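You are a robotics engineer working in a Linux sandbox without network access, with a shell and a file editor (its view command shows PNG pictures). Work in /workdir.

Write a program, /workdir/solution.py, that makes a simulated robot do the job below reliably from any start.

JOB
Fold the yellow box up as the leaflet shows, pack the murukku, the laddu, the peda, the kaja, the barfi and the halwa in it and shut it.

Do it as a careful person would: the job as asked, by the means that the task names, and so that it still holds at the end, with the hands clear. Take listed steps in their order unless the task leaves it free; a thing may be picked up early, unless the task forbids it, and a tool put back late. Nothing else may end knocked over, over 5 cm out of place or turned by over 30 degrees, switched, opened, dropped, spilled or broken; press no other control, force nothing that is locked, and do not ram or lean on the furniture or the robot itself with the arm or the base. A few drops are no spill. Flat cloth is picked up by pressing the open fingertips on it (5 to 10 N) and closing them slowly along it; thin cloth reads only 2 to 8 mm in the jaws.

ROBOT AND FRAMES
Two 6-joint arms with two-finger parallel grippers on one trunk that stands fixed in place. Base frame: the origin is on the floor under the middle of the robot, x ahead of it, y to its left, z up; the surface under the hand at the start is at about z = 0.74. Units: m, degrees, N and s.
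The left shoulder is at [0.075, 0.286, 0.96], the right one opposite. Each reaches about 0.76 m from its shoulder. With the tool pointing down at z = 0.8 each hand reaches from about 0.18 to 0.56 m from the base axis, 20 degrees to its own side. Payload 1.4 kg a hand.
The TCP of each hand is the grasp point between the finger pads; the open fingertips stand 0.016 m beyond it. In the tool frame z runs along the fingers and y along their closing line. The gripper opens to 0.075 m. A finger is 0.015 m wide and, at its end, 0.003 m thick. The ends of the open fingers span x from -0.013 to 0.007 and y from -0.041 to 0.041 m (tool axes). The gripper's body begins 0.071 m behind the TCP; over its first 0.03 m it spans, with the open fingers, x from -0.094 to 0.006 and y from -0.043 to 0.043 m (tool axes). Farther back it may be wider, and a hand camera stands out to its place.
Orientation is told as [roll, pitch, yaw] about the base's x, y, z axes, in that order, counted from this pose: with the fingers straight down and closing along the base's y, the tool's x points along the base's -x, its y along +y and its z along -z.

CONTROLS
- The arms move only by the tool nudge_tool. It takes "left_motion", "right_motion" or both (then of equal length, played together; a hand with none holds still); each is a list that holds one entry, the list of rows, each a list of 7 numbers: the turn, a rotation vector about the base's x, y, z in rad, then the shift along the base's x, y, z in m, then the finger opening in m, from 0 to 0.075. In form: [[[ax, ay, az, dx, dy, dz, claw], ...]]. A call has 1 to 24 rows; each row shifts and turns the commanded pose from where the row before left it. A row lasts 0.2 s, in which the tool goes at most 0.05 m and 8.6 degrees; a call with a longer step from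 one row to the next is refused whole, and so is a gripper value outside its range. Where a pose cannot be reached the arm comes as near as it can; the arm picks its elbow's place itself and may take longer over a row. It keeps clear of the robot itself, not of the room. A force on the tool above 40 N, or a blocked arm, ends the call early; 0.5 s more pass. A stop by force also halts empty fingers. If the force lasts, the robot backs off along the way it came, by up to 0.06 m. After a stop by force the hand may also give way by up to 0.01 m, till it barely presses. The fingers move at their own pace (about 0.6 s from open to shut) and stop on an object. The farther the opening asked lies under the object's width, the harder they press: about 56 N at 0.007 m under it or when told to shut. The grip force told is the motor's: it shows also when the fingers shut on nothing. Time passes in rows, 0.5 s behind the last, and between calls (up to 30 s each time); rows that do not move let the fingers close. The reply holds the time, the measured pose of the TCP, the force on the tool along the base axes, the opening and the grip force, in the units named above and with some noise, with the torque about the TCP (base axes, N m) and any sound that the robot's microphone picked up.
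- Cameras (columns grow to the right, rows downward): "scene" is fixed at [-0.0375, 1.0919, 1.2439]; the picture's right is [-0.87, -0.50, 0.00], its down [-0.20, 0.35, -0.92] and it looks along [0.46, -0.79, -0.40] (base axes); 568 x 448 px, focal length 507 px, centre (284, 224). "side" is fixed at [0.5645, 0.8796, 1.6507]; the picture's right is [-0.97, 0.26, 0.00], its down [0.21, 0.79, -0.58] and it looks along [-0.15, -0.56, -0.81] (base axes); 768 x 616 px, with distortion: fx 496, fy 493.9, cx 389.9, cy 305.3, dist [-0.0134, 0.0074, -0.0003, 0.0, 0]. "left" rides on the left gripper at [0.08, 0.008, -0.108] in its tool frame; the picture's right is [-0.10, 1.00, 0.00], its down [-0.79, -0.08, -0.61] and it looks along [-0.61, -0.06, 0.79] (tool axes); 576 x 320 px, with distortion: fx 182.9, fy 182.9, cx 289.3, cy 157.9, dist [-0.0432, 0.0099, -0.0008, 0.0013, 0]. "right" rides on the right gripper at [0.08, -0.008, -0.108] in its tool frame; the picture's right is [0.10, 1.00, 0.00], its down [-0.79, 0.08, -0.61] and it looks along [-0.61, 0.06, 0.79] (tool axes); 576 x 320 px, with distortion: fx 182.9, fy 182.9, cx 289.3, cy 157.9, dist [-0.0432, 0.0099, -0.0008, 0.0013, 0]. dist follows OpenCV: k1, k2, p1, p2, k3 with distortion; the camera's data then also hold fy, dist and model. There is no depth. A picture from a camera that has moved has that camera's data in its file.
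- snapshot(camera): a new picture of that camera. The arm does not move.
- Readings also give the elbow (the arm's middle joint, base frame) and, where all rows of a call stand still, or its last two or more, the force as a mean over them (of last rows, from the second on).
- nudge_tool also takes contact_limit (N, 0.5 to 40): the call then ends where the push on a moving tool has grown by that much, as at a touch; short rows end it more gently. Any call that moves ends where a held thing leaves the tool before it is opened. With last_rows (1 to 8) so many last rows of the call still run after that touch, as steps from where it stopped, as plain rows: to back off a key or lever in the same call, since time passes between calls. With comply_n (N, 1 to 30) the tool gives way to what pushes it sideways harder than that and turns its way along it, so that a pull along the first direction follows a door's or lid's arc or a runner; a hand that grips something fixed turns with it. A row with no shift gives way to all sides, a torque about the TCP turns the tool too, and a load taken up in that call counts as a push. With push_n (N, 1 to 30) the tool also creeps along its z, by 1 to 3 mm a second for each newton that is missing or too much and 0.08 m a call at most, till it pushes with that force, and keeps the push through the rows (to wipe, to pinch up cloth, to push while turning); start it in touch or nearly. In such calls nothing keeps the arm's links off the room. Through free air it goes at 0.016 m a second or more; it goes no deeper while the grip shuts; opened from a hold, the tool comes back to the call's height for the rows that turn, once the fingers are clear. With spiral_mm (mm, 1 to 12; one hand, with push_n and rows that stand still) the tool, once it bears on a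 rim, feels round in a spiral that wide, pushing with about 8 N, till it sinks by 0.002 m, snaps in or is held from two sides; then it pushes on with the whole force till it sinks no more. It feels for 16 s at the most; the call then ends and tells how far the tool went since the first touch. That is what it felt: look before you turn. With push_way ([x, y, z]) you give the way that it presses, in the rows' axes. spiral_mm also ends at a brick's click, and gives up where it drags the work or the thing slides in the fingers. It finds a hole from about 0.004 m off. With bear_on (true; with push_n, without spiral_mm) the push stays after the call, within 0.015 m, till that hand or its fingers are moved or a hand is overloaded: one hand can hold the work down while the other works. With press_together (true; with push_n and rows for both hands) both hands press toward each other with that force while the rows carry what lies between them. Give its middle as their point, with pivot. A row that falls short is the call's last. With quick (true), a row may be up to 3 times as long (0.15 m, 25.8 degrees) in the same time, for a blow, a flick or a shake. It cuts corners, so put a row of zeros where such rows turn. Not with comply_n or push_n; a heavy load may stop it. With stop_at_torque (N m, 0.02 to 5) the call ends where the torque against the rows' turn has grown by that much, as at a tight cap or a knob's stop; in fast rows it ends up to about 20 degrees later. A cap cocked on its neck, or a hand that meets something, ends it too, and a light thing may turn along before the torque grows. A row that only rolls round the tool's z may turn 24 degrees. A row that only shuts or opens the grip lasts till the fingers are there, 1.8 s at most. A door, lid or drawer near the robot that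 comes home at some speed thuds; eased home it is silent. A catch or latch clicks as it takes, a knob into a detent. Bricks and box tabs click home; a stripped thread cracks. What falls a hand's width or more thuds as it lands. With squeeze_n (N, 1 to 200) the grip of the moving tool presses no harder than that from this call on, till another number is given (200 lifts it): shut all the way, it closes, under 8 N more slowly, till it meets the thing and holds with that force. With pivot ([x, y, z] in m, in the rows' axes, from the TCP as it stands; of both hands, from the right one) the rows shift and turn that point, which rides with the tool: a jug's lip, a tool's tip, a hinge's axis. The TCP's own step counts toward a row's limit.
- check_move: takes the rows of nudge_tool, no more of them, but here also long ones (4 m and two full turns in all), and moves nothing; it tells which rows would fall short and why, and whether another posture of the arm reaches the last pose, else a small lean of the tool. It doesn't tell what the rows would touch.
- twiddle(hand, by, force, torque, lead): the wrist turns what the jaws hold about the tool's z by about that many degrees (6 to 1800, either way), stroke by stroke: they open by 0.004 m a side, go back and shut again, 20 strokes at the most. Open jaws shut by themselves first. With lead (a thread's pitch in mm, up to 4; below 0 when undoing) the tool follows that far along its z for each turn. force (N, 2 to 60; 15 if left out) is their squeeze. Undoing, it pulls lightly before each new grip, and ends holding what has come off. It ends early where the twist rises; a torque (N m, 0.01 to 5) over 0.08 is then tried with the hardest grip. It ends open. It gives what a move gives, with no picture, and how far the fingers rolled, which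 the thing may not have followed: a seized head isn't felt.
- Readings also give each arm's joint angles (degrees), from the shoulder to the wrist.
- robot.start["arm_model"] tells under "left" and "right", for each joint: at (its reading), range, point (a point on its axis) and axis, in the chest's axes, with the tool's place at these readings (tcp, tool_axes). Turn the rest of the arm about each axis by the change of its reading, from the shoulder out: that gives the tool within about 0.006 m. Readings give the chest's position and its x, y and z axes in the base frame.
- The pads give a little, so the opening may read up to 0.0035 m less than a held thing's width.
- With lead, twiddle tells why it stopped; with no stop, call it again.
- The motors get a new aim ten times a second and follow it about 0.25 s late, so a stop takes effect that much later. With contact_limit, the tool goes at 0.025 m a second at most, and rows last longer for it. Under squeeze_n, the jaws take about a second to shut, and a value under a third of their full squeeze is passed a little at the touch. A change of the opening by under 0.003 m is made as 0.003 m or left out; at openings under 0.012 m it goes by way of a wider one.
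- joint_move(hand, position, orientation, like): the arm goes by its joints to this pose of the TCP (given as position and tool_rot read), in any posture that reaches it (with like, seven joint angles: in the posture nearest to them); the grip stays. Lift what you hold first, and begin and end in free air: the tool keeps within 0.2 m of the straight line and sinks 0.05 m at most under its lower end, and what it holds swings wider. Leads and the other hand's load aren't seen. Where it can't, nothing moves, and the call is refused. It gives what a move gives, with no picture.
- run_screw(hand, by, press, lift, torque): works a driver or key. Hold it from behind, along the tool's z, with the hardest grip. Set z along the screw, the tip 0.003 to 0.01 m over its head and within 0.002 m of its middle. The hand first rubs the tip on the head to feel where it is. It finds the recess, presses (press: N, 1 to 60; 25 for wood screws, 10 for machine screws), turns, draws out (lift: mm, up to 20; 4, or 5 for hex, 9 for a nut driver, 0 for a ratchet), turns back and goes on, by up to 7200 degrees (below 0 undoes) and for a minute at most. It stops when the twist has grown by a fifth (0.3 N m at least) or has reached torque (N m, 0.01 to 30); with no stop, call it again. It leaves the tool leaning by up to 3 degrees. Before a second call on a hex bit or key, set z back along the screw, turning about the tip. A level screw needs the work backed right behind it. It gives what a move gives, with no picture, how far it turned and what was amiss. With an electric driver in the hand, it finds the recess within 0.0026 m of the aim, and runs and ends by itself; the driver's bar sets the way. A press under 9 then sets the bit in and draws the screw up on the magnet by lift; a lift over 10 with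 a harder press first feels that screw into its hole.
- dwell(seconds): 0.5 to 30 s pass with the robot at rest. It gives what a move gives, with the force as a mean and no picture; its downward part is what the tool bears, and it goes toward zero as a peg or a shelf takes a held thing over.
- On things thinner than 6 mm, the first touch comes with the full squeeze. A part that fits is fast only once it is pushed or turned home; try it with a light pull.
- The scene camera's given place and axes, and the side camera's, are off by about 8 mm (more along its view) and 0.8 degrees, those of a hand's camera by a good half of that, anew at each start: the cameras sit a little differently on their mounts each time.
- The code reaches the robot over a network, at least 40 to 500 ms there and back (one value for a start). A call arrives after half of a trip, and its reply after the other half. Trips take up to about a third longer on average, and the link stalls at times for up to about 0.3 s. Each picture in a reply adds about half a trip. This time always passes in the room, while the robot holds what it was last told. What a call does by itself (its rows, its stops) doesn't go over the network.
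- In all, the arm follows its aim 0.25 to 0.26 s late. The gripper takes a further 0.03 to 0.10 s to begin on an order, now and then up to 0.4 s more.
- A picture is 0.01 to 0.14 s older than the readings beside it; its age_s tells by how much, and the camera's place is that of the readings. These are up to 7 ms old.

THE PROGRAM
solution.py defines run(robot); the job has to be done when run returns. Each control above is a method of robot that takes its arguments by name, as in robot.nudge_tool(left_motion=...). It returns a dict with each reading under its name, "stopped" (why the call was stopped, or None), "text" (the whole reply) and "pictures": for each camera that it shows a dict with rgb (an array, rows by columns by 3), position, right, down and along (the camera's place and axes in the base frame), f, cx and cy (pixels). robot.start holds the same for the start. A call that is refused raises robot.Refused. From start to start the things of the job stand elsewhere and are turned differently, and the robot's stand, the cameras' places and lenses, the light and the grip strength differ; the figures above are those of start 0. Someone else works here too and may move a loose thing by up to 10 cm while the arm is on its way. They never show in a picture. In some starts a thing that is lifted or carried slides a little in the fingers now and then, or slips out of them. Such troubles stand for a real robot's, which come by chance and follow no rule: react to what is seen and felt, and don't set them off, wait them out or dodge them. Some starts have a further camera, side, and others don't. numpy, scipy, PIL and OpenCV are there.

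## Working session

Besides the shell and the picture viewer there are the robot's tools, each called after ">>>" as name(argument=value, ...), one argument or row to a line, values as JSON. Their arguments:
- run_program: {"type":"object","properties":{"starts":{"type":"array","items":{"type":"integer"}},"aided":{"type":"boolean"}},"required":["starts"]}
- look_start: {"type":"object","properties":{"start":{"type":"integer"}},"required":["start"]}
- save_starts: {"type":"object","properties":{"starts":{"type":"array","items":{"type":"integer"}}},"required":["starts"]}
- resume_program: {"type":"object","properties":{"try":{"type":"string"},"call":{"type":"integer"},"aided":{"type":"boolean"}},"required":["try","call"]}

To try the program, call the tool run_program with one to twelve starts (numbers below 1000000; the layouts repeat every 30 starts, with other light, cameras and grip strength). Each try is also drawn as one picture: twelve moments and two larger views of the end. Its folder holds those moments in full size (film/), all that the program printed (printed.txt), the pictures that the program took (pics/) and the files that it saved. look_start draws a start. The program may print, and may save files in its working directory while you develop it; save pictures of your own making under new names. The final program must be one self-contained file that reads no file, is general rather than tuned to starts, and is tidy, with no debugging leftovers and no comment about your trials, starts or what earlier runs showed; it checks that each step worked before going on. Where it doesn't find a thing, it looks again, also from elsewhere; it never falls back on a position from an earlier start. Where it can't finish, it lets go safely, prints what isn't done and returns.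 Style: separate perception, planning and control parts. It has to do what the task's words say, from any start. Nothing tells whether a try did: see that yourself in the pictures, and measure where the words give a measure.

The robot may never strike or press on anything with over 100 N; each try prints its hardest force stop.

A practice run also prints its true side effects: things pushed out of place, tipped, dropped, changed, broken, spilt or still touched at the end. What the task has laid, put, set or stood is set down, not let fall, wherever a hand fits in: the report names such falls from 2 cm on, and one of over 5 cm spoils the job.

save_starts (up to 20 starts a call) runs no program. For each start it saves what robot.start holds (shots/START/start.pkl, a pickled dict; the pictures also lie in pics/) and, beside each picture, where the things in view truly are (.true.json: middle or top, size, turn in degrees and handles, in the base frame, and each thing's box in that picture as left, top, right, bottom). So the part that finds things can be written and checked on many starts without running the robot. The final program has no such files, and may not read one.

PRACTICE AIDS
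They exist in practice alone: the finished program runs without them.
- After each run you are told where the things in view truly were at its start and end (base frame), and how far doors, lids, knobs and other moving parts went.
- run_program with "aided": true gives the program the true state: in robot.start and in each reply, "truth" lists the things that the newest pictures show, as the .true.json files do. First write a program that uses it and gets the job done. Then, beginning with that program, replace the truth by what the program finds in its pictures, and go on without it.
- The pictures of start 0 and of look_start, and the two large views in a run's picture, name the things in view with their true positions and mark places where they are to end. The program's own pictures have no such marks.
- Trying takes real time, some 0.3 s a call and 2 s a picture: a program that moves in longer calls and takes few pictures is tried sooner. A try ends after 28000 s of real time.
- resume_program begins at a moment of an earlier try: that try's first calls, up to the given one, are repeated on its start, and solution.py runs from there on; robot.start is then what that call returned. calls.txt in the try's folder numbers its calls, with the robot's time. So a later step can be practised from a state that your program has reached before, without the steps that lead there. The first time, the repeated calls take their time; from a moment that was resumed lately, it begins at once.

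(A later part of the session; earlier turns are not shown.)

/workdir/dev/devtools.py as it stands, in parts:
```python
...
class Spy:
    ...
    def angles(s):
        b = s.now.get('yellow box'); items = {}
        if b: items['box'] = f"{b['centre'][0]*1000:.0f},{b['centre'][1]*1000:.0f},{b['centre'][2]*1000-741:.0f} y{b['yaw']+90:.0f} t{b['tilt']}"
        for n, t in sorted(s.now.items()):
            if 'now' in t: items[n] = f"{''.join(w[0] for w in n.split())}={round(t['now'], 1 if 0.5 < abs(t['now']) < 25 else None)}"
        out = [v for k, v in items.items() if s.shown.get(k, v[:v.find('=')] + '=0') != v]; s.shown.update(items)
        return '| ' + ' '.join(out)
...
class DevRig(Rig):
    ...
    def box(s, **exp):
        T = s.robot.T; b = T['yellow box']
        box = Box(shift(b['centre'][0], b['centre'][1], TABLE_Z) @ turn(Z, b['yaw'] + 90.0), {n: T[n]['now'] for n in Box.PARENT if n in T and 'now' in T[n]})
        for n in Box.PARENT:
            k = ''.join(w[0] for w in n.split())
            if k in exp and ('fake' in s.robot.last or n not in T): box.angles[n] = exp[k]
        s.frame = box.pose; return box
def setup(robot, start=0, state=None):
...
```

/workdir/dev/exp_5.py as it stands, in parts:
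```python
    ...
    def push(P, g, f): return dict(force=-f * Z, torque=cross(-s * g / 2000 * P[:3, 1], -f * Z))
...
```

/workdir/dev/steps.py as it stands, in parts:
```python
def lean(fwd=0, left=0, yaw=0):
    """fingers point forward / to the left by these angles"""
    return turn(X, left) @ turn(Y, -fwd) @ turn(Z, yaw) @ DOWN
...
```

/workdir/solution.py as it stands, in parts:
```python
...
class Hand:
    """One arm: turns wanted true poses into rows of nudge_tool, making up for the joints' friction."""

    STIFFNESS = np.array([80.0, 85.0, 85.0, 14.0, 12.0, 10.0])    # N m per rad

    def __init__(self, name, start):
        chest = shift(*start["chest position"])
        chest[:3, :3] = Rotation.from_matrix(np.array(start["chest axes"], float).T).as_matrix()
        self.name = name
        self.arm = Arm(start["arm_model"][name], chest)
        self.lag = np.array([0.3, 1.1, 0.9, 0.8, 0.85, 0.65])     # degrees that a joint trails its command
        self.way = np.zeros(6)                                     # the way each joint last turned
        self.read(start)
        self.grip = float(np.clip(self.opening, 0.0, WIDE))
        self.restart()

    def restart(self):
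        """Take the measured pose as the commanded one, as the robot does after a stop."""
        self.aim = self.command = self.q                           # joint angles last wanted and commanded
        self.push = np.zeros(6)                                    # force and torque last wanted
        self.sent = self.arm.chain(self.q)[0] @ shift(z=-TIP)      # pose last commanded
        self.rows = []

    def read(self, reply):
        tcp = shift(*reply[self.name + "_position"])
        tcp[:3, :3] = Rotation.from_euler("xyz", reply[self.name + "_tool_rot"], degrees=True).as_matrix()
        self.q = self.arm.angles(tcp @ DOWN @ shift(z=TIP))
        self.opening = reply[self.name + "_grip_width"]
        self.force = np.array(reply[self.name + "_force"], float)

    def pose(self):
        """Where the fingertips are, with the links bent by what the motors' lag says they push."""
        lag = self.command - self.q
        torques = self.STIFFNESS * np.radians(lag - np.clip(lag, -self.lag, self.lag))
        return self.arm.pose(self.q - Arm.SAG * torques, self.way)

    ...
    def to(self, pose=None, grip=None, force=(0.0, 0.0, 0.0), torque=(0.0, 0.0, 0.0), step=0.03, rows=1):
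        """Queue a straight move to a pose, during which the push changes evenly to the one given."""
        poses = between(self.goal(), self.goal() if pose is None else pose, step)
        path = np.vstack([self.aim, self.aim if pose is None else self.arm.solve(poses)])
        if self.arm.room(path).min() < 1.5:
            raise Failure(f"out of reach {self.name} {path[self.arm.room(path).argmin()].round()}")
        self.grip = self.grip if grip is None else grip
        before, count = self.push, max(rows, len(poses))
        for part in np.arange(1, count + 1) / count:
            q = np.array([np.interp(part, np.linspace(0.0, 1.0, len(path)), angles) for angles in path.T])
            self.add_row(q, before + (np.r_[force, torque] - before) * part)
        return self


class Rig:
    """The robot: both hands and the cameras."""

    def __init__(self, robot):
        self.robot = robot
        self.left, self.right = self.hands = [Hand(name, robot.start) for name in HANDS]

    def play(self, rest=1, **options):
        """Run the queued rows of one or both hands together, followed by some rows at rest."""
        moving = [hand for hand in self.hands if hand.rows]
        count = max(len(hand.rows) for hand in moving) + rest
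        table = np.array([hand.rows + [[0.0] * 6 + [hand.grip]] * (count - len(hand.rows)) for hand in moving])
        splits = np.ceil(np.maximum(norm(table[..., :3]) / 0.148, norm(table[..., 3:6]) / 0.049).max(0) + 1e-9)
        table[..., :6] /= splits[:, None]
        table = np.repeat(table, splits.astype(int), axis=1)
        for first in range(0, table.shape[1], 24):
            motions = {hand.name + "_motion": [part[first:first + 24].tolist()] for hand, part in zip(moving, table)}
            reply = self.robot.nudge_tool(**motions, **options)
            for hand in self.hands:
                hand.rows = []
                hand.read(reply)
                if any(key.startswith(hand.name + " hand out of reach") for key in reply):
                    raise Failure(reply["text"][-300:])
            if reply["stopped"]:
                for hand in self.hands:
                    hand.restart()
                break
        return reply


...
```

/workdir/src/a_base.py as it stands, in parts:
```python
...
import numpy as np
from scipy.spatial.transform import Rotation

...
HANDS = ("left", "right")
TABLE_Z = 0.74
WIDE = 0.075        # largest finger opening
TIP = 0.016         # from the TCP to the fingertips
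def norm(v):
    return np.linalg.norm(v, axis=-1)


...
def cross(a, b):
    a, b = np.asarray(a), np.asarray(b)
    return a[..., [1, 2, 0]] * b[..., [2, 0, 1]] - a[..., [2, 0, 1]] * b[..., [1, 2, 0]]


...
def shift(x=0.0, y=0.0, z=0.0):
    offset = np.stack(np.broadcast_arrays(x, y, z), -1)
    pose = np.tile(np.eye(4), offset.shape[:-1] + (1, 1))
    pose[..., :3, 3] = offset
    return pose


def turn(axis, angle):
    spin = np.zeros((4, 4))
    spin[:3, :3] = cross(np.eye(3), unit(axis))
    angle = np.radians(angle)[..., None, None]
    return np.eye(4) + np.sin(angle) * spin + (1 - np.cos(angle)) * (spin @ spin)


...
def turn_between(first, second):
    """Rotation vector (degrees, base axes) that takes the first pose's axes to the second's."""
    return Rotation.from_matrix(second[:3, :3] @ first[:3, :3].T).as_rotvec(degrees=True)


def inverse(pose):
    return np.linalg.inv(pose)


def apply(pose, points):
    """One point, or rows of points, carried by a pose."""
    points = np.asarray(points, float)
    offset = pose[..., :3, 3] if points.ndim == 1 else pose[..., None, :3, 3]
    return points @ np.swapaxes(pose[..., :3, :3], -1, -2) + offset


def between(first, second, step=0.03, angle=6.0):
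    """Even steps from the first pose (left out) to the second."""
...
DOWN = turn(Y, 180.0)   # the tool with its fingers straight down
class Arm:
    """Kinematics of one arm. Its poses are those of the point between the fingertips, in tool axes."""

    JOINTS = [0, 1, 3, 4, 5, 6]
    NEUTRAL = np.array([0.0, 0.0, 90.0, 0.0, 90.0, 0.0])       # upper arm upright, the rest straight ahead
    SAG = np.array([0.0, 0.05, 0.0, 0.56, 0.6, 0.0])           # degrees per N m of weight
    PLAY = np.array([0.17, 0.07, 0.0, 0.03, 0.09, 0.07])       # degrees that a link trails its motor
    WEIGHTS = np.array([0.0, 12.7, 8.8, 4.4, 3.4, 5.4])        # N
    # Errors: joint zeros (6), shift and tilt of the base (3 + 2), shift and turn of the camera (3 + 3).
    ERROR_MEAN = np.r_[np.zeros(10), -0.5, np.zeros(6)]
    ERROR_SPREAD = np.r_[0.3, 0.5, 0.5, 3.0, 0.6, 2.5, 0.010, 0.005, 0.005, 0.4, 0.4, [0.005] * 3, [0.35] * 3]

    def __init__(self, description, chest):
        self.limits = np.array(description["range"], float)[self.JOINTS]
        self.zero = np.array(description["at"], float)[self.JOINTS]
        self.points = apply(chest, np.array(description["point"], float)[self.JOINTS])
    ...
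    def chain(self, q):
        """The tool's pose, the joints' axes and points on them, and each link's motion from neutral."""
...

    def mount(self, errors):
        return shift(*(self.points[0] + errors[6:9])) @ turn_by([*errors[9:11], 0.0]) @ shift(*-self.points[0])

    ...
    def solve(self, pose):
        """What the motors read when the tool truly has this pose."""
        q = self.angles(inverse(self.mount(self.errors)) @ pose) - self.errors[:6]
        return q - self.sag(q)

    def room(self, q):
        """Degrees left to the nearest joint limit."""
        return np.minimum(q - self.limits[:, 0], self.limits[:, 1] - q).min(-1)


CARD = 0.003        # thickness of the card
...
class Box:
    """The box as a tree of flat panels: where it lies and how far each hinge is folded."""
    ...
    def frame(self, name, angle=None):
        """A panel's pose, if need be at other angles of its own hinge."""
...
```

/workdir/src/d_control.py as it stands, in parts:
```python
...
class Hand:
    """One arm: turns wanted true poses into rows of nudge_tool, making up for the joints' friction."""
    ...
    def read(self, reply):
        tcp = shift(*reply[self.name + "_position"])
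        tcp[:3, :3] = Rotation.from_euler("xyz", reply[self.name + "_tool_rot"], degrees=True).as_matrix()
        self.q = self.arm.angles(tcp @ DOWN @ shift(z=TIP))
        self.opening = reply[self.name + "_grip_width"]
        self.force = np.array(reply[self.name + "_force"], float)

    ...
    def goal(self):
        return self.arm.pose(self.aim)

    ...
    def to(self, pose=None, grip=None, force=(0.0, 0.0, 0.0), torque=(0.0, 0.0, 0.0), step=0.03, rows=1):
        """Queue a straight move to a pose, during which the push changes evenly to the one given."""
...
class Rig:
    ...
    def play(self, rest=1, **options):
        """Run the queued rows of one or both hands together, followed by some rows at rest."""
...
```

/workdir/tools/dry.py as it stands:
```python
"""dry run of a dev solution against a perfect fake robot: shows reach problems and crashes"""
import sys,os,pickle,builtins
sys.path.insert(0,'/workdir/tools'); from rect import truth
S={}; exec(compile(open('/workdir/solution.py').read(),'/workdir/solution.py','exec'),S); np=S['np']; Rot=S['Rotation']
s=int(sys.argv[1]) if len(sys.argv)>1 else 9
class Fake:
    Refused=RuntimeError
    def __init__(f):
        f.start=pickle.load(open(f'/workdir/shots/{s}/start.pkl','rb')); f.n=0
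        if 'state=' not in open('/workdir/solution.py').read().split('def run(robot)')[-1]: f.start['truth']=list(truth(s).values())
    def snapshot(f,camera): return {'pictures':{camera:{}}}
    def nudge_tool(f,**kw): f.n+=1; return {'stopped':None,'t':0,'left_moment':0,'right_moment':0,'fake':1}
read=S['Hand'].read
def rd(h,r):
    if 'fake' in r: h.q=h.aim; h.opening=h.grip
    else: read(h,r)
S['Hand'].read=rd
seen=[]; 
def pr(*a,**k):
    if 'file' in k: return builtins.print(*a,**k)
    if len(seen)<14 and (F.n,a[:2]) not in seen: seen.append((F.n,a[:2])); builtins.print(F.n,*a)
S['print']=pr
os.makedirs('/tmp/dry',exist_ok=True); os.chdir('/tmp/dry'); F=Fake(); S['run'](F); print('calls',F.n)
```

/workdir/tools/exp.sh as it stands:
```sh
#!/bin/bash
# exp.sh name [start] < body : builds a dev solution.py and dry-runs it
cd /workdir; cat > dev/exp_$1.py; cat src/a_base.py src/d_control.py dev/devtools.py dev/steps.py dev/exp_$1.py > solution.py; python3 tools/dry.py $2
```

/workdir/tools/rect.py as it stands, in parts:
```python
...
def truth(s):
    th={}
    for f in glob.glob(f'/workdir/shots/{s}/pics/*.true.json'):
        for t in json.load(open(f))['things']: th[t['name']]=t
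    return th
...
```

```bash
cd /workdir
tools/exp.sh probe <<'E' 2>&1 | tail -1
import re
def run(robot):
    rig = setup(robot, 9); L, R = rig.hands; rng = np.random.default_rng(int(L.q[1] * 100) % 1000); out = []
    for h in rig.hands: h.arm.errors = h.arm.errors * 0
    def rows(h, poses, g):
        last = h.sent; rr = []
        for P in poses: P = P @ shift(z=-TIP); rr.append([*np.radians(turn_between(last, P)), *(P - last)[:3, 3], g]); last = P
        return [np.array(rr).tolist()]
    L.to(shift(0.36, 0.3, 0.92) @ lean(20)); R.to(shift(0.36, -0.3, 0.92) @ lean(20)); rig.play(); shown = 0
    while len(out) < 170:
        k = len(out); mode = 'hand' if k < 110 else 'stand'
        if k == 55 and L.grip: L.to(grip=0.0, rows=4); R.to(grip=0.0, rows=4); rig.play()
        a = lean(rng.uniform(0, 40), rng.uniform(-35, 15), rng.uniform(-110, 110)); b = lean(rng.uniform(0, 40), rng.uniform(-15, 35), rng.uniform(-110, 110))
        if mode == 'hand': B = shift(0.42, -0.02, 0.82) @ b; p = np.array([0.42 + rng.uniform(-.1, .1), 0.26, 0.82 + rng.uniform(-.06, .06)]); d = np.array([0, -0.28, 0])
        else: B = R.goal(); p = np.array([0.42, rng.uniform(0, 0.45), rng.uniform(0.75, 0.92)]); d = np.array([-0.27, 0, 0])
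        A0, A1 = shift(*p) @ a, shift(*(p + d)) @ a
        if min(L.arm.room(L.arm.solve(between(A0, A1))).min(), R.arm.room(R.arm.solve(B))) < 3: continue
        path = [A0, A0, *between(A0, A1, 0.015)]
        r = robot.check_move(left_motion=rows(L, path, L.grip), right_motion=rows(R, [R.goal()] + [B] * (len(path) - 1), L.grip))
        out.append((mode, L.grip, path, B, r['text']))
    pickle.dump(out, open('probe.pkl', 'wb'))
E
```

```text
AttributeError: 'Fake' object has no attribute 'check_move'
```

>>> run_program(
  starts=[9,0],
  aided=true,
)

```text
start 9: the program ran to its end; ended at 50 s after 172 calls; force stops 0; side effects: none; picture: runs/017_start9/film.png
truly, at the start (base frame, m): yellow box middle [0.363, 0.128, 0.741], turned -82.0 degrees; murukku middle [0.351, -0.092, 0.753], turned -106.0 degrees; yellow box inside top [0.364, 0.128, 0.743], turned -82.0 degrees; laddu middle [0.349, -0.181, 0.761], turned -99.0 degrees; peda middle [0.437, -0.093, 0.753], turned -92.0 degrees; kaja middle [0.435, -0.183, 0.753], turned -85.0 degrees; barfi middle [0.523, -0.095, 0.753], turned -78.0 degrees; halwa middle [0.521, -0.185, 0.754], turned -71.0 degrees; yellow box right front ear middle [0.267, -0.008, 0.741], turned to -0.0 degrees (shut 90.0, open 0.0); yellow box front wall middle [0.251, 0.113, 0.741], turned to -0.0 degrees (shut 90.0, open 0.0); yellow box wall top middle [0.223, 0.109, 0.741], turned to -0.0 degrees (shut 90.0, open 0.0); yellow box inner wall middle [0.195, 0.105, 0.741], turned to -0.0 degrees (shut 90.0, open 0.0); yellow box right side middle [0.379, 0.006, 0.741], turned to 0.0 degrees (shut 90.0, open 0.0); pink tray middle [0.436, -0.138, 0.747], turned -91.0 degrees; dishcloth middle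 [0.356, -0.447, 0.759], its own corners [[0.314, -0.424, 0.741], [0.311, -0.503, 0.747], [0.453, -0.494, 0.742], [0.5, -0.372, 0.741]], 27% lying open; yellow box left front ear middle [0.235, 0.234, 0.741], turned to -0.0 degrees (shut 90.0, open 0.0)
truly, at the end (base frame, m): yellow box middle [0.363, 0.128, 0.741], turned -82.0 degrees; murukku middle [0.351, -0.092, 0.753], turned -106.0 degrees; yellow box inside top [0.364, 0.128, 0.743], turned -82.0 degrees; laddu middle [0.349, -0.181, 0.761], turned -99.0 degrees; peda middle [0.437, -0.093, 0.753], turned -92.0 degrees; kaja middle [0.435, -0.183, 0.753], turned -85.0 degrees; barfi middle [0.523, -0.095, 0.753], turned -78.0 degrees; halwa middle [0.521, -0.185, 0.754], turned -71.0 degrees; yellow box left side middle [0.347, 0.249, 0.741], turned to 0.0 degrees (shut 90.0, open 0.0); yellow box left back ear middle [0.457, 0.263, 0.741], turned to 0.0 degrees (shut 90.0, open 0.0); dishcloth middle [0.356, -0.447, 0.759], its own corners [[0.314, -0.424, 0.741], [0.311, -0.503, 0.747], [0.453, -0.494, 0.742], [0.5, -0.372, 0.741]], 27% lying open; yellow box left front ear middle [0.235, 0.234, 0.741], turned to -0.0 degrees (shut 90.0, open 0.0); pink tray middle [0.436, -0.138, 0.747], turned -91.0 degrees; yellow box back wall middle [0.474, 0.142, 0.741], turned to -0.0 degrees (shut 90.0, open 0.0); yellow box front wall middle [0.251, 0.113, 0.741], turned to -0.0 degrees (shut 90.0, open 0.0); yellow box left lid wing middle [0.569, 0.268, 0.741], turned to 0.0 degrees (shut 90.0, open 0.0)
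truly, parts that move: yellow box right front ear turns from 90 (shut) to 0 (open) degrees: -0 at the start, -0 to -0 on the way, -0 at the end; yellow box front wall turns from 90 (shut) to 0 (open) degrees: -0 at the start, -0 to -0 on the way, -0 at the end; yellow box wall top turns from 90 (shut) to 0 (open) degrees: -0 at the start, -0 to -0 on the way, -0 at the end; yellow box inner wall turns from 90 (shut) to 0 (open) degrees: -0 at the start, -0 to -0 on the way, -0 at the end; yellow box right side turns from 90 (shut) to 0 (open) degrees: 0 at the start, 0 to 0 on the way, 0 at the end; yellow box left front ear turns from 90 (shut) to 0 (open) degrees: -0 at the start, -0 to -0 on the way, -0 at the end; yellow box left side turns from 90 (shut) to 0 (open) degrees: 0 at the start, 0 to 0 on the way, 0 at the end; yellow box left back ear turns from 90 (shut) to 0 (open) degrees: 0 at the start, 0 to 0 on the way, 0 at the end

start 0: the program ran to its end; ended at 55 s after 172 calls; force stops 0; side effects: none; picture: runs/017_start0/film.png
truly, at the start (base frame, m): yellow box middle [0.322, 0.145, 0.741], turned -96.0 degrees; murukku middle [0.346, -0.096, 0.753], turned -106.0 degrees; yellow box inside top [0.323, 0.144, 0.743], turned -96.0 degrees; laddu middle [0.344, -0.186, 0.761], turned -99.0 degrees; peda middle [0.432, -0.097, 0.753], turned -92.0 degrees; kaja middle [0.43, -0.187, 0.753], turned -85.0 degrees; barfi middle [0.518, -0.099, 0.753], turned -78.0 degrees; halwa middle [0.516, -0.189, 0.754], turned -71.0 degrees; yellow box right side middle [0.309, 0.023, 0.741], turned to 0.0 degrees (shut 90.0, open 0.0); pink tray middle [0.431, -0.142, 0.747], turned -91.0 degrees; yellow box right front ear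 middle [0.197, 0.035, 0.741], turned to -0.0 degrees (shut 90.0, open 0.0); yellow box front wall middle [0.21, 0.156, 0.741], turned to -0.0 degrees (shut 90.0, open 0.0); yellow box wall top middle [0.181, 0.159, 0.741], turned to -0.0 degrees (shut 90.0, open 0.0); yellow box inner wall middle [0.153, 0.162, 0.741], turned to -0.0 degrees (shut 90.0, open 0.0); yellow box right back ear middle [0.42, 0.012, 0.741], turned to 0.0 degrees (shut 90.0, open 0.0); dishcloth middle [0.356, -0.447, 0.759], its own corners [[0.314, -0.424, 0.741], [0.311, -0.503, 0.747], [0.453, -0.494, 0.742], [0.5, -0.372, 0.741]], 27% lying open
truly, at the end (base frame, m): yellow box middle [0.322, 0.145, 0.741], turned -96.0 degrees; murukku middle [0.346, -0.096, 0.753], turned -106.0 degrees; yellow box inside top [0.323, 0.144, 0.743], turned -96.0 degrees; laddu middle [0.344, -0.186, 0.761], turned -99.0 degrees; peda middle [0.432, -0.097, 0.753], turned -92.0 degrees; kaja middle [0.43, -0.187, 0.753], turned -85.0 degrees; barfi middle [0.518, -0.099, 0.753], turned -78.0 degrees; halwa middle [0.516, -0.189, 0.754], turned -71.0 degrees; yellow box left side middle [0.334, 0.266, 0.741], turned to 0.0 degrees (shut 90.0, open 0.0); yellow box left back ear middle [0.445, 0.255, 0.741], turned to 0.0 degrees (shut 90.0, open 0.0); yellow box left front ear middle [0.222, 0.277, 0.741], turned to -0.0 degrees (shut 90.0, open 0.0); dishcloth middle [0.356, -0.447, 0.759], its own corners [[0.314, -0.424, 0.741], [0.311, -0.503, 0.747], [0.453, -0.494, 0.742], [0.5, -0.372, 0.741]], 27% lying open; pink tray middle [0.431, -0.142, 0.747], turned -91.0 degrees; yellow box back wall middle [0.433, 0.133, 0.741], turned to -0.0 degrees (shut 90.0, open 0.0); yellow box front wall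 middle [0.21, 0.156, 0.741], turned to -0.0 degrees (shut 90.0, open 0.0); yellow box left lid wing middle [0.554, 0.233, 0.741], turned to 0.0 degrees (shut 90.0, open 0.0)
truly, parts that move: yellow box right side turns from 90 (shut) to 0 (open) degrees: 0 at the start, 0 to 0 on the way, 0 at the end; yellow box right front ear turns from 90 (shut) to 0 (open) degrees: -0 at the start, -0 to -0 on the way, -0 at the end; yellow box front wall turns from 90 (shut) to 0 (open) degrees: -0 at the start, -0 to -0 on the way, -0 at the end; yellow box wall top turns from 90 (shut) to 0 (open) degrees: -0 at the start, -0 to -0 on the way, -0 at the end; yellow box inner wall turns from 90 (shut) to 0 (open) degrees: -0 at the start, -0 to -0 on the way, -0 at the end; yellow box right back ear turns from 90 (shut) to 0 (open) degrees: 0 at the start, 0 to 0 on the way, 0 at the end; yellow box left side turns from 90 (shut) to 0 (open) degrees: 0 at the start, 0 to 0 on the way, 0 at the end; yellow box left back ear turns from 90 (shut) to 0 (open) degrees: 0 at the start, 0 to 0 on the way, 0 at the end
```

```bash
cd /workdir && python3 -c "
import pickle,re,collections
o=pickle.load(open('runs/017_start9/probe.pkl','rb'))
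print(o[0][4][:700]); print(o[120][4][:400])
print(collections.Counter(re.sub(r'[\d.]+','N',x[4][:90]) for x in o).most_common(8))"
```

```text
every row is in reach
left hand would fall short: row 13, 14, 15, 16, 17, 18, 19, 20, 21 (row 13: the arm would meet the robot's body; short by 0.017 m and 0.0 degrees; no clear posture reaches the last pose from here)
[('every row is in reach', 45), ("left hand would fall short: row N, N (row N: the arm would meet the robot's body; short", 11), ('left hand would fall short: row N (row N: the arm would meet the other arm; short by N', 10), ("left hand would fall short: row N, N, N (row N: the arm would meet the robot's body; s", 10), ('left hand would fall short: row N, N, N, N, N, N, N, N (row N: the arm would meet', 9), ('left hand would fall short: row N, N, N, N, N, N (row N: the arm would meet the oth', 9), ('left hand would fall short: row N, N, N (row N: the arm would meet the other arm; shor', 9), ('left hand would fall short: row N, N, N, N, N (row N: the arm would meet the other a', 9)]
```

```bash
cd /workdir && cat > /tmp/b.py <<'E'
import pickle,re
exec(open('/workdir/src/a_base.py').read()); exec(open('/workdir/src/d_control.py').read())
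np.set_printoptions(precision=0,suppress=True,linewidth=200)
FINGER=np.array([(0,2,-3,3.5),(-4,3,-14,6),(-2,5,-30,6),(-18,5,-30,6),(-3,8,-50,8),(-22,8,-50,8),(-40,6,-50,7),(-6,10,-72,11),(-33,10,-72,11),(-60,8,-72,9),(-84,4,-76,6)])/1000
PALM=np.array([(x,y,-97,15) for x in(-76,-44,-10) for y in(-30,0,30)]+[(-44,0,z,31) for z in(-125,-155,-185,-215)]+[(-82,0,-118,16),(10,0,-132,9),(35,0,-132,9),(60,0,-132,9),(88,0,-134,22)])/1000
def balls(arm,q,g):
    P,A,Pt,links=arm.chain(q); f=FINGER+[0,g/2,0,0]; hand=np.vstack([f,f*[1,-1,1,1],PALM]); names=['f']*22+['plate']*9+['cyl']*4+['knob']+['rod']*3+['cam']
    out=[np.c_[apply(P,hand[:,:3]),hand[:,3]]]
    out.append([[*(Pt[4]+links[3][:3,2]*0.026),0.038],[*(Pt[4]+links[3][:3,2]*0.026-links[3][:3,0]*0.04),0.03]]); names+=['j5','j5']
    for a,b,r,n in ((3,2,0.037,'fore'),(2,1,0.042,'up')):
        for t in np.linspace(0,1,7): out.append([[*(Pt[a]*(1-t)+Pt[b]*t),r]]); names.append(n+f'{t:.1f}')
    return np.vstack(out),names
for s in (9,0):
    d=pickle.load(open(f'/workdir/shots/{s}/start.pkl','rb')); L,R=[Hand(n,d).arm for n in HANDS]; L.errors*=0; R.errors*=0
    res={}; free=[]; st=[]
    for mode,g,path,B,text in pickle.load(open(f'/workdir/runs/017_start{s}/probe.pkl','rb')):
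        m=re.search(r'left hand would.*?\(row (\d+): the arm would meet the (\w+)',text); 
        if not m and 'every' not in text: continue
        k=int(m[1])-1 if m else len(path)
        if k<2: continue
        b,nb=balls(R,R.solve(B),g)
        def cl(P):
            a,na=balls(L,L.solve(P),g); D=norm(a[:,None,:3]-b[:,:3])-a[:,3:]-b[:,3]; i,j=np.unravel_index(D.argmin(),D.shape); return D.min()*1000,tuple(sorted((na[i],nb[j])))
        if mode=='hand' and m and m[2]=='other': c,n=cl((path[k]+path[k-1])/2); res.setdefault(n,[]).append(round(c))
        elif mode=='hand' and not m: free.append(round(min(cl(P)[0] for P in path)))
        elif mode=='stand' and m and m[2]=='robot':
            a,na=balls(L,L.solve((path[k]+path[k-1])/2),g); a=a[:-9]; ok=(a[:,2]-a[:,3]<0.90)&(a[:,2]+a[:,3]>0.83)
            if ok.any(): i=np.where(ok,a[:,0]-a[:,3],9).argmin(); st.append((round((a[i,0]-a[i,3])*1000),round(a[i,1]*1000),round(a[i,2]*1000),na[i]))
    print(s,res,sorted(free)[:8]); print(sorted(st))
E
python3 /tmp/b.py
```

```text
9 {('f', 'plate'): [-14, -6, -3, -22, -11, -9, -16, -13, -15, 1], ('cam', 'cyl'): [-17, -25, -21, -20, -20, -24, -34, -8, -30], ('cam', 'plate'): [-20, -26, -24], ('j5', 'j5'): [-10, -4, -6, -10, -2, -8, -18, -3, -9, -4, -6, -9, -3, -2], ('f', 'rod'): [-13], ('cyl', 'f'): [-35, -21, -15], ('j5', 'rod'): [-3, -5], ('f', 'f'): [-12], ('plate', 'plate'): [-21, -3, -21, -17, -2], ('j5', 'knob'): [1, -6], ('plate', 'rod'): [-11, -5, -13], ('cyl', 'j5'): [-4, 5, -6, 0, 3, -3, 6, 7, -1, 6, -5], ('cam', 'f'): [6, -17], ('j5', 'plate'): [9, 2, -5, -8, -10, -1, -8], ('fore0.7', 'j5'): [-15], ('cam', 'j5'): [-13, -15], ('knob', 'plate'): [-9], ('fore0.2', 'j5'): [-3], ('cam', 'rod'): [-2], ('cyl', 'plate'): [-29], ('cyl', 'rod'): [-28]} [-32, -25, -22, -22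, -22, -20, -20, -17]
[(42, 533, 869, 'cam'), (50, 150, 891, 'cam'), (59, 69, 910, 'cam'), (68, 404, 879, 'cam'), (90, 100, 909, 'plate'), (119, 229, 914, 'plate'), (119, 416, 910, 'plate'), (121, 480, 887, 'cam'), (123, 337, 913, 'plate'), (128, 444, 896, 'plate'), (129, 244, 905, 'plate'), (129, 292, 913, 'cam'), (135, 365, 904, 'plate'), (136, 147, 866, 'cam'), (137, 324, 881, 'cam'), (138, 94, 914, 'plate'), (139, 466, 928, 'cyl'), (141, 201, 834, 'cam'), (143, 490, 863, 'plate'), (144, 190, 893, 'f'), (145, 101, 896, 'f'), (147, 183, 896, 'f'), (149, 129, 840, 'cam'), (149, 169, 846, 'cam'), (150, 83, 846, 'plate'), (151, 137, 839, 'cam'), (152, 147, 897, 'f'), (153, 25, 897, 'f'), (155, 44, 841, 'cam'), (155, 78, 902, 'plate'), (158, 167, 853, 'cam'), (159, 148, 843, 'cam'), (159, 242, 897, 'f'), (160, 308, 901, 'f'), (161, 327, 861, 'plate'), (165, 364, 862, 'cam'), (166, 254, 915, 'plate'), (177, 249, 894, 'f'), (196, 257, 886, 'f'), (230, 312, 901, 'f'), (247, 302, 899, 'f')]
0 {('cam', 'j5'): [-8, -15, -20, -11], ('j5', 'j5'): [-5, -6, -10, -3, -9, -10, -9, -8, -6, -8, -13, -7, -18, -16, -11, -13, 5, -15, -5, -2], ('f', 'f'): [-3, -10, -12], ('f', 'knob'): [-8], ('cyl', 'j5'): [-11, 3, -3, 4, -8, 1, -3, -5], ('f', 'plate'): [-12, -11, -12, -9, -8, 2], ('plate', 'plate'): [-14, -15, -14, -8, -12, -4, -8], ('j5', 'rod'): [-5, -1], ('cyl', 'f'): [-23, 7, 8], ('j5', 'plate'): [-5, -5, -4, -9, -6], ('knob', 'plate'): [-16], ('cam', 'plate'): [-24, -27, 3, 2, -25, -27], ('cam', 'cyl'): [-21, -14, -25, -22, -32, -6, -17], ('rod', 'rod'): [-14], ('f', 'j5'): [-10], ('j5', 'knob'): [1], ('cyl', 'plate'): [0], ('cam', 'rod'): [2], ('fore0.0', 'j5'): [8, 21]} [-32, -29, -22, -22, -21, -20, -19, -17]
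[(6, 26, 918, 'cam'), (36, 450, 885, 'cam'), (38, 469, 921, 'cam'), (40, 171, 916, 'cam'), (56, 64, 885, 'cam'), (61, 176, 875, 'cam'), (84, 341, 906, 'cam'), (87, 280, 911, 'cam'), (87, 511, 913, 'plate'), (94, 285, 883, 'cam'), (94, 318, 915, 'cam'), (102, 293, 913, 'cam'), (112, 80, 907, 'plate'), (129, 36, 901, 'plate'), (134, 60, 898, 'plate'), (135, 144, 899, 'plate'), (137, 358, 874, 'cam'), (138, 282, 911, 'cam'), (140, 149, 895, 'cam'), (140, 320, 912, 'plate'), (142, 111, 886, 'plate'), (144, 400, 898, 'f'), (145, 114, 900, 'f'), (145, 421, 906, 'plate'), (146, 414, 907, 'f'), (152, 323, 888, 'plate'), (153, 151, 861, 'cam'), (153, 394, 849, 'cam'), (154, 408, 907, 'f'), (159, 205, 904, 'f'), (159, 462, 908, 'f'), (161, 1, 845, 'plate'), (180, 370, 895, 'plate'), (181, 156, 895, 'f'), (181, 387, 896, 'f'), (182, 354, 903, 'f'), (184, 403, 898, 'f'), (190, 245, 906, 'f'), (190, 249, 898, 'f'), (193, 403, 897, 'f'), (198, 317, 899, 'f'), (205, 246, 896, 'f'), (207, 333, 892, 'f'), (226, 194, 906, 'f'), (229, 271, 910, 'f'), (249, 239, 900, 'f'), (250, 194, 898, 'f'), (276, 279, 899, 'f')]
```

```bash
cd /workdir
cat > src/c_plan.py <<'E'
# ======================================================================== planning

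class Failure(Exception):
    """A step did not work."""


class Block:
    """An obstacle: the space between two corners in some frame."""

    def __init__(self, pose, low, high):
        self.half = (np.array(high) - low) / 2
        self.into = inverse(pose @ shift(*(low + self.half)))

    def gaps(self, balls):
        beyond = np.abs(apply(self.into, balls[..., :3])) - self.half
        return norm(np.maximum(beyond, 0.0)) + np.minimum(beyond.max(-1), 0.0) - balls[..., 3]


def panel_blocks(box, without=()):
    return [Block(box.frame(name), [*outline.min(0), -CARD / 2], [*outline.max(0), CARD / 2])
            for name, outline in Box.OUTLINE.items()
            if name not in without and apply(box.frame(name), np.c_[outline, 0 * outline[:, 0]])[:, 2].max() > TABLE_Z + 0.01]


STAND = Block(np.eye(4), [-0.4, -0.6, 0.84], [0.16, 0.6, 0.89])
# Balls (x, y, z, radius) that cover one finger and the rest of a hand, from the point between the fingertips.
FINGER = np.array([(0, 2, -3, 3), (-4, 3, -14, 6), (-2, 5, -30, 6), (-18, 5, -30, 6), (-3, 8, -50, 8), (-22, 8, -50, 8),
                   (-40, 6, -50, 7), (-6, 10, -72, 11), (-33, 10, -72, 11), (-60, 8, -72, 9), (-84, 4, -76, 6)]) / 1000
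PALM = np.array([(x, y, -97, 14) for x in (-76, -44, -10) for y in (-29, 0, 29)]
                + [(-44, 0, z, 31) for z in (-125, -155, -185, -215)]
                + [(-82, 0, -118, 16), (10, 0, -132, 9), (35, 0, -132, 9), (60, 0, -132, 9), (88, 0, -134, 20)]) / 1000


def gripper_balls(opening):
    finger = FINGER + np.multiply.outer(opening, [[0.0, 0.5, 0.0, 0.0]])
    return np.concatenate([finger, finger * [1, -1, 1, 1], np.broadcast_to(PALM, finger.shape[:-2] + PALM.shape)], -2)


def arm_balls(arm, q, opening, mount=np.eye(4)):
    """Balls that cover a hand and its arm."""
    pose, _, points, links = arm.chain(q)
    gripper = gripper_balls(np.broadcast_to(opening, q.shape[:-1]))
    parts = np.linspace(0.0, 1.0, 6)[:, None]
    centres = [apply(pose, gripper[..., :3]), apply(links[..., 3, :, :], arm.points[4] + [[0, 0, 0.026], [-0.04, 0, 0.026]]),
               points[..., 3:4, :] * (1 - parts) + points[..., 2:3, :] * parts,
               points[..., 2:3, :] * (1 - parts) + points[..., 1:2, :] * parts]
    centres = apply(mount, np.concatenate(centres, -2))
    radii = np.r_[FINGER[:, 3], FINGER[:, 3], PALM[:, 3], 0.037, 0.03, [0.04] * 6, [0.044] * 6]
    return np.concatenate([centres, np.broadcast_to(radii[:, None], centres.shape[:-1] + (1,))], -1)


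def ball_gaps(balls, others):
    """Distance from each ball to the nearest of the others."""
    others = others.reshape(-1, 4)
    nearest = (cdist(balls.reshape(-1, 4)[:, :3], others[:, :3]) - others[:, 3]).min(1)
    return nearest.reshape(balls.shape[:-1]) - balls[..., 3]


class Postures:
    """A batch of postures of one arm, both as it truly stands and as the robot takes it to be commanded."""

    def __init__(self, arm, q, opening=0.0, force=np.zeros(3)):
        command = q + arm.give(q, force)
        self.true = arm_balls(arm, q + arm.errors[:6], opening, arm.mount(arm.errors))
        self.told = arm_balls(arm, command, opening)
        self.room = np.minimum(np.minimum(arm.room(q), arm.room(command)), np.minimum(q[..., 2] - 24.0, q[..., 1] + 60.0))

    def slack(self, blocks):
        """Free space in m round each posture. A degree to a joint's limit counts as a millimetre."""
        hand = self.told[..., :-12, :]
        own = norm(hand[..., None, :3] - self.told[..., None, -5:, :3]) - hand[..., 3:] - 0.036
        gaps = [(self.room[..., None] - 3.0) / 1000, own.min(-1), STAND.gaps(hand) - 0.004,
                STAND.gaps(self.true[..., :-12, :]), np.where(self.true[..., 3] > 0.0065, self.true[..., 2] - self.true[..., 3] - TABLE_Z, 1.0)]
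        return np.concatenate(gaps + [block.gaps(self.true) for block in blocks], -1).min(-1)

    def slack_to(self, other, which=slice(None)):
        return np.minimum(ball_gaps(self.true[which], other.true), ball_gaps(self.told[which], other.told) - 0.005).min(-1)


def leaning(ahead=0.0, left=0.0, yaw=0.0):
    """Tool axes with the fingers pointing down, and ahead and to the left by these angles."""
    return turn(X, left) @ turn(-Y, ahead) @ turn(Z, yaw) @ DOWN


def grid(*values):
    return [np.array(column, float) for column in zip(*itertools.product(*values))]


def placed(axes, points):
    """Poses with these axes at these points."""
    poses = axes + 0.0 * np.asarray(points)[..., :1, None]
    poses[..., :3, 3] = points
    return poses


def merit(slack, enough=0.015):
    return np.where(slack > 0.0, np.sqrt(np.clip(slack / enough, 0.0, 1.0)), -np.inf)


def route(arm, start, goal, opening, blocks, other):
    """Joint angles of a free way from start to goal, or None."""
    def raised(q, heights):
        return arm.solve(shift(z=heights) @ arm.pose(q))

    def slack(q):
        postures = Postures(arm, q, opening)
        return np.minimum(postures.slack(blocks), postures.slack_to(other))

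    heights = grid((0.0, 0.04, 0.09, 0.15), (0.0, 0.04, 0.09, 0.15))
    corners = np.stack([raised(start, heights[0]), raised(goal, heights[1])], 1)
    detours = np.tile(corners, (8, 1, 1)) + np.random.default_rng(0).normal(0.0, 15.0, (8 * len(corners), 1, 6))
    parts = np.linspace(0.0, 1.0, 10)[:, None]
    for vias in (corners, detours):
        ways = np.concatenate([np.broadcast_to(start, vias[:, :1].shape), vias, np.broadcast_to(goal, vias[:, :1].shape)], 1)
        q = (ways[:, :-1, None] * (1 - parts) + ways[:, 1:, None] * parts).reshape(len(ways), -1, 6)
        ends = [slack(end) - 0.003 + 0.0007 * norm(q - end) for end in (start, goal)]
        spare = (slack(q) - np.minimum(0.012, np.minimum(*ends))).min(1)
        score = np.where(spare > -0.006, 10000 * np.minimum(spare, 0.002) - norm(np.diff(ways, axis=1)).sum(1), -np.inf)
        if np.isfinite(score.max()):
            return ways[score.argmax(), 1:]
    return None


E
python3 - <<'E'
s=open('src/a_base.py').read()
s=s.replace("from scipy.spatial.transform","from scipy.spatial.distance import cdist\nfrom scipy.spatial.transform")
s=s.replace("""    WEIGHTS =""","""    STIFFNESS = np.array([80.0, 85.0, 85.0, 14.0, 12.0, 10.0])  # N m per rad
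    WEIGHTS =""").replace("degrees per N m of weight","degrees that a link bends per N m")
s=s.replace("""    def mount(self""","""    def give(self, q, force):
        \"\"\"How far the command has to lie beyond q for the fingertips to push with this force.\"\"\"
        pose, axes, points = self.chain(q)[:3]
        torques = (cross(axes, pose[..., None, :3, 3] - points) * np.asarray(force)[..., None, :]).sum(-1)
        return np.degrees(torques / self.STIFFNESS) + self.SAG * torques

    def mount(self""")
open('src/a_base.py','w').write(s)
E
cat > src/d_control.py <<'E'
# ======================================================================== control

class Hand:
    """One arm: turns wanted true poses into rows of nudge_tool, making up for the joints' friction."""

    def __init__(self, name, start):
        chest = shift(*start["chest position"])
        chest[:3, :3] = Rotation.from_matrix(np.array(start["chest axes"], float).T).as_matrix()
        self.name = name
        self.side = 1 if name == "left" else -1
        self.arm = Arm(start["arm_model"][name], chest)
        self.lag = np.array([0.3, 1.1, 0.9, 0.8, 0.85, 0.65])     # degrees that a joint trails its command
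        self.way = np.zeros(6)                                     # the way each joint last turned
        self.read(start)
        self.grip = float(np.clip(self.opening, 0.0, WIDE))
        self.restart()

    def restart(self):
        """Take the measured pose as the commanded one, as the robot does after a stop."""
        self.aim = self.command = self.q                           # joint angles last wanted and commanded
        self.push = np.zeros(3)                                    # force last wanted
        self.sent = self.arm.chain(self.q)[0] @ shift(z=-TIP)      # pose last commanded
        self.rows = []

    def read(self, reply):
        tcp = shift(*reply[self.name + "_position"])
        tcp[:3, :3] = Rotation.from_euler("xyz", reply[self.name + "_tool_rot"], degrees=True).as_matrix()
        self.q = self.arm.angles(tcp @ DOWN @ shift(z=TIP))
        self.opening = reply[self.name + "_grip_width"]
        self.force = np.array(reply[self.name + "_force"], float)

    def pose(self):
        """Where the fingertips are, with the links bent by what the motors' lag says they push."""
        lag = self.command - self.q
        torques = Arm.STIFFNESS * np.radians(lag - np.clip(lag, -self.lag, self.lag))
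        return self.arm.pose(self.q - Arm.SAG * torques, self.way)

    def tip(self):
        return self.pose()[:3, 3]

    def goal(self):
        return self.arm.pose(self.aim)

    def postures(self):
        return Postures(self.arm, self.aim, self.grip, self.push)

    def add_row(self, q, push):
        """Queue the row that takes the joints to q while the fingertips push with that force."""
        self.way = np.clip(self.way + (q - self.aim) / 0.06, -1.0, 1.0)
        self.command = np.clip(q + self.lag * self.way + self.arm.give(q, push),
                               self.arm.limits[:, 0] + 1.2, self.arm.limits[:, 1] - 1.2)
        tcp = self.arm.chain(self.command)[0] @ shift(z=-TIP)
        self.rows.append([*np.radians(turn_between(self.sent, tcp)), *(tcp - self.sent)[:3, 3], self.grip])
        self.aim, self.sent, self.push = q, tcp, push

    def to(self, pose=None, grip=None, force=np.zeros(3), step=0.03, rows=1):
        """Queue a straight move to a pose, during which the push changes evenly to the one given."""
        poses = between(self.goal(), self.goal() if pose is None else pose, step)
        path = np.vstack([self.aim, self.aim if pose is None else self.arm.solve(poses)])
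        if self.arm.room(path[1:]).min() < 0.5:
            raise Failure(f"out of reach {self.name} {path[self.arm.room(path).argmin()].round()}")
        self.grip = self.grip if grip is None else float(grip)
        before, count = self.push, max(rows, len(poses))
        for part in np.arange(1, count + 1) / count:
            q = np.array([np.interp(part, np.linspace(0.0, 1.0, len(path)), angles) for angles in path.T])
            self.add_row(q, before + (force - before) * part)
        return self

    def swing(self, way):
        """Queue a move by the joints through these postures."""
        for q in way:
            count = max(np.abs(q - self.aim).max() / 7.0, norm((self.arm.pose(q) - self.goal())[:3, 3]) / 0.035)
            for step in np.linspace(self.aim, q, int(np.ceil(count - 0.01)) + 1)[1:]:
                self.add_row(step, np.zeros(3))
        return self


class Rig:
    """The robot: both hands and the cameras."""

    def __init__(self, robot):
        self.robot = robot
        self.left, self.right = self.hands = [Hand(name, robot.start) for name in HANDS]

    def other(self, hand):
        return self.right if hand is self.left else self.left

    def play(self, rest=1, **options):
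        """Run the queued rows of one or both hands together, followed by some rows at rest."""
        moving = [hand for hand in self.hands if hand.rows]
        if not moving:
            return None
        count = max(len(hand.rows) for hand in moving) + rest
        table = np.array([hand.rows + [[0.0] * 6 + [hand.grip]] * (count - len(hand.rows)) for hand in moving])
        splits = np.ceil(np.maximum(norm(table[..., :3]) / 0.148, norm(table[..., 3:6]) / 0.049).max(0) + 1e-9)
        table[..., :6] /= splits[:, None]
        table = np.repeat(table, splits.astype(int), axis=1)
        for first in range(0, table.shape[1], 24):
            motions = {hand.name + "_motion": [part[first:first + 24].tolist()] for hand, part in zip(moving, table)}
            reply = self.robot.nudge_tool(**motions, **options)
            for hand in self.hands:
                hand.rows = []
                hand.read(reply)
            short = [f"{key}: {reply[key]}" for key in reply if "out of reach" in key]
            if short:
                raise Failure(short[0])
            if reply["stopped"]:
                for hand in self.hands:
                    hand.restart()
                raise Failure(str(reply["stopped"]))
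        return reply

    def parked(self, hand):
        return shift(0.29, 0.38 * hand.side, 0.95) @ leaning(15.0, 0.0, 20.0 * hand.side)

    def bring(self, goals, blocks):
        """Take the hands through free air to their poses, one after the other, making way if need be."""
        moves = list(goals.items())
        parks = [(hand, self.parked(hand)) for hand in self.hands if norm(hand.push) == 0.0]
        plans = [moves, moves[::-1]] + [[park] + order for order in (moves, moves[::-1]) for park in parks if park[0] is not order[0][0]]
        for plan in plans:
            standing, ways = {hand: hand.postures() for hand in self.hands}, []
            at = {hand: hand.aim for hand in self.hands}
            for hand, pose in plan:
                way = route(hand.arm, at[hand], hand.arm.solve(pose), hand.grip, blocks, standing[self.other(hand)])
                if way is None:
                    break
                at[hand], standing[hand] = way[-1], Postures(hand.arm, way[-1], hand.grip)
                ways.append((hand, way))
            else:
                for hand, way in ways:
                    hand.swing(way)
                    self.play()
                return
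        raise Failure("no free way for the hands")


E
cat > tools/exp.sh <<'E'
#!/bin/bash
# exp.sh name [start] < body : builds a dev solution.py and dry-runs it
cd /workdir; cat > dev/exp_$1.py; cat src/a_base.py src/c_plan.py src/d_control.py dev/devtools.py dev/steps.py dev/exp_$1.py > solution.py; python3 tools/dry.py $2
E
cp dev/steps.py old/steps1.py
python3 - <<'E'
import sys; sys.path.insert(0,'/workdir/tools'); from rect import *
import pickle
# leaflet corners by eye are needed; print tray/box relation
for s in range(30):
    T=truth(s); b=T['yellow box']; t=T.get('pink tray')
    if t: print(s,np.round(np.array(t['centre'][:2])-b['centre'][:2],3),t['centre'][0],round(b['yaw']+90),round(t['yaw']+90),end=' | ')
E
```

```text
0 [ 0.109 -0.287] 0.431 -6 -1 | 2 [ 0.093 -0.271] 0.533 -1 2 | 5 [ 0.063 -0.266] 0.48 0 0 | 6 [ 0.064 -0.302] 0.43 -16 0 | 7 [ 0.059 -0.297] 0.48 -1 0 | 8 [ 0.082 -0.295] 0.443 -6 -3 | 9 [ 0.073 -0.266] 0.436 8 -1 | 10 [ 0.093 -0.264] 0.432 13 6 | 11 [ 0.1   -0.298] 0.43 16 0 | 14 [ 0.104 -0.278] 0.478 -4 1 | 15 [ 0.13  -0.292] 0.53 12 0 | 16 [ 0.068 -0.265] 0.425 -6 -2 | 17 [ 0.069 -0.284] 0.43 3 0 | 18 [ 0.084 -0.296] 0.498 -5 -2 | 22 [ 0.096 -0.297] 0.541 10 -1 | 26 [ 0.072 -0.282] 0.48 11 0 | 29 [ 0.076 -0.284] 0.43 5 0 | 
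```

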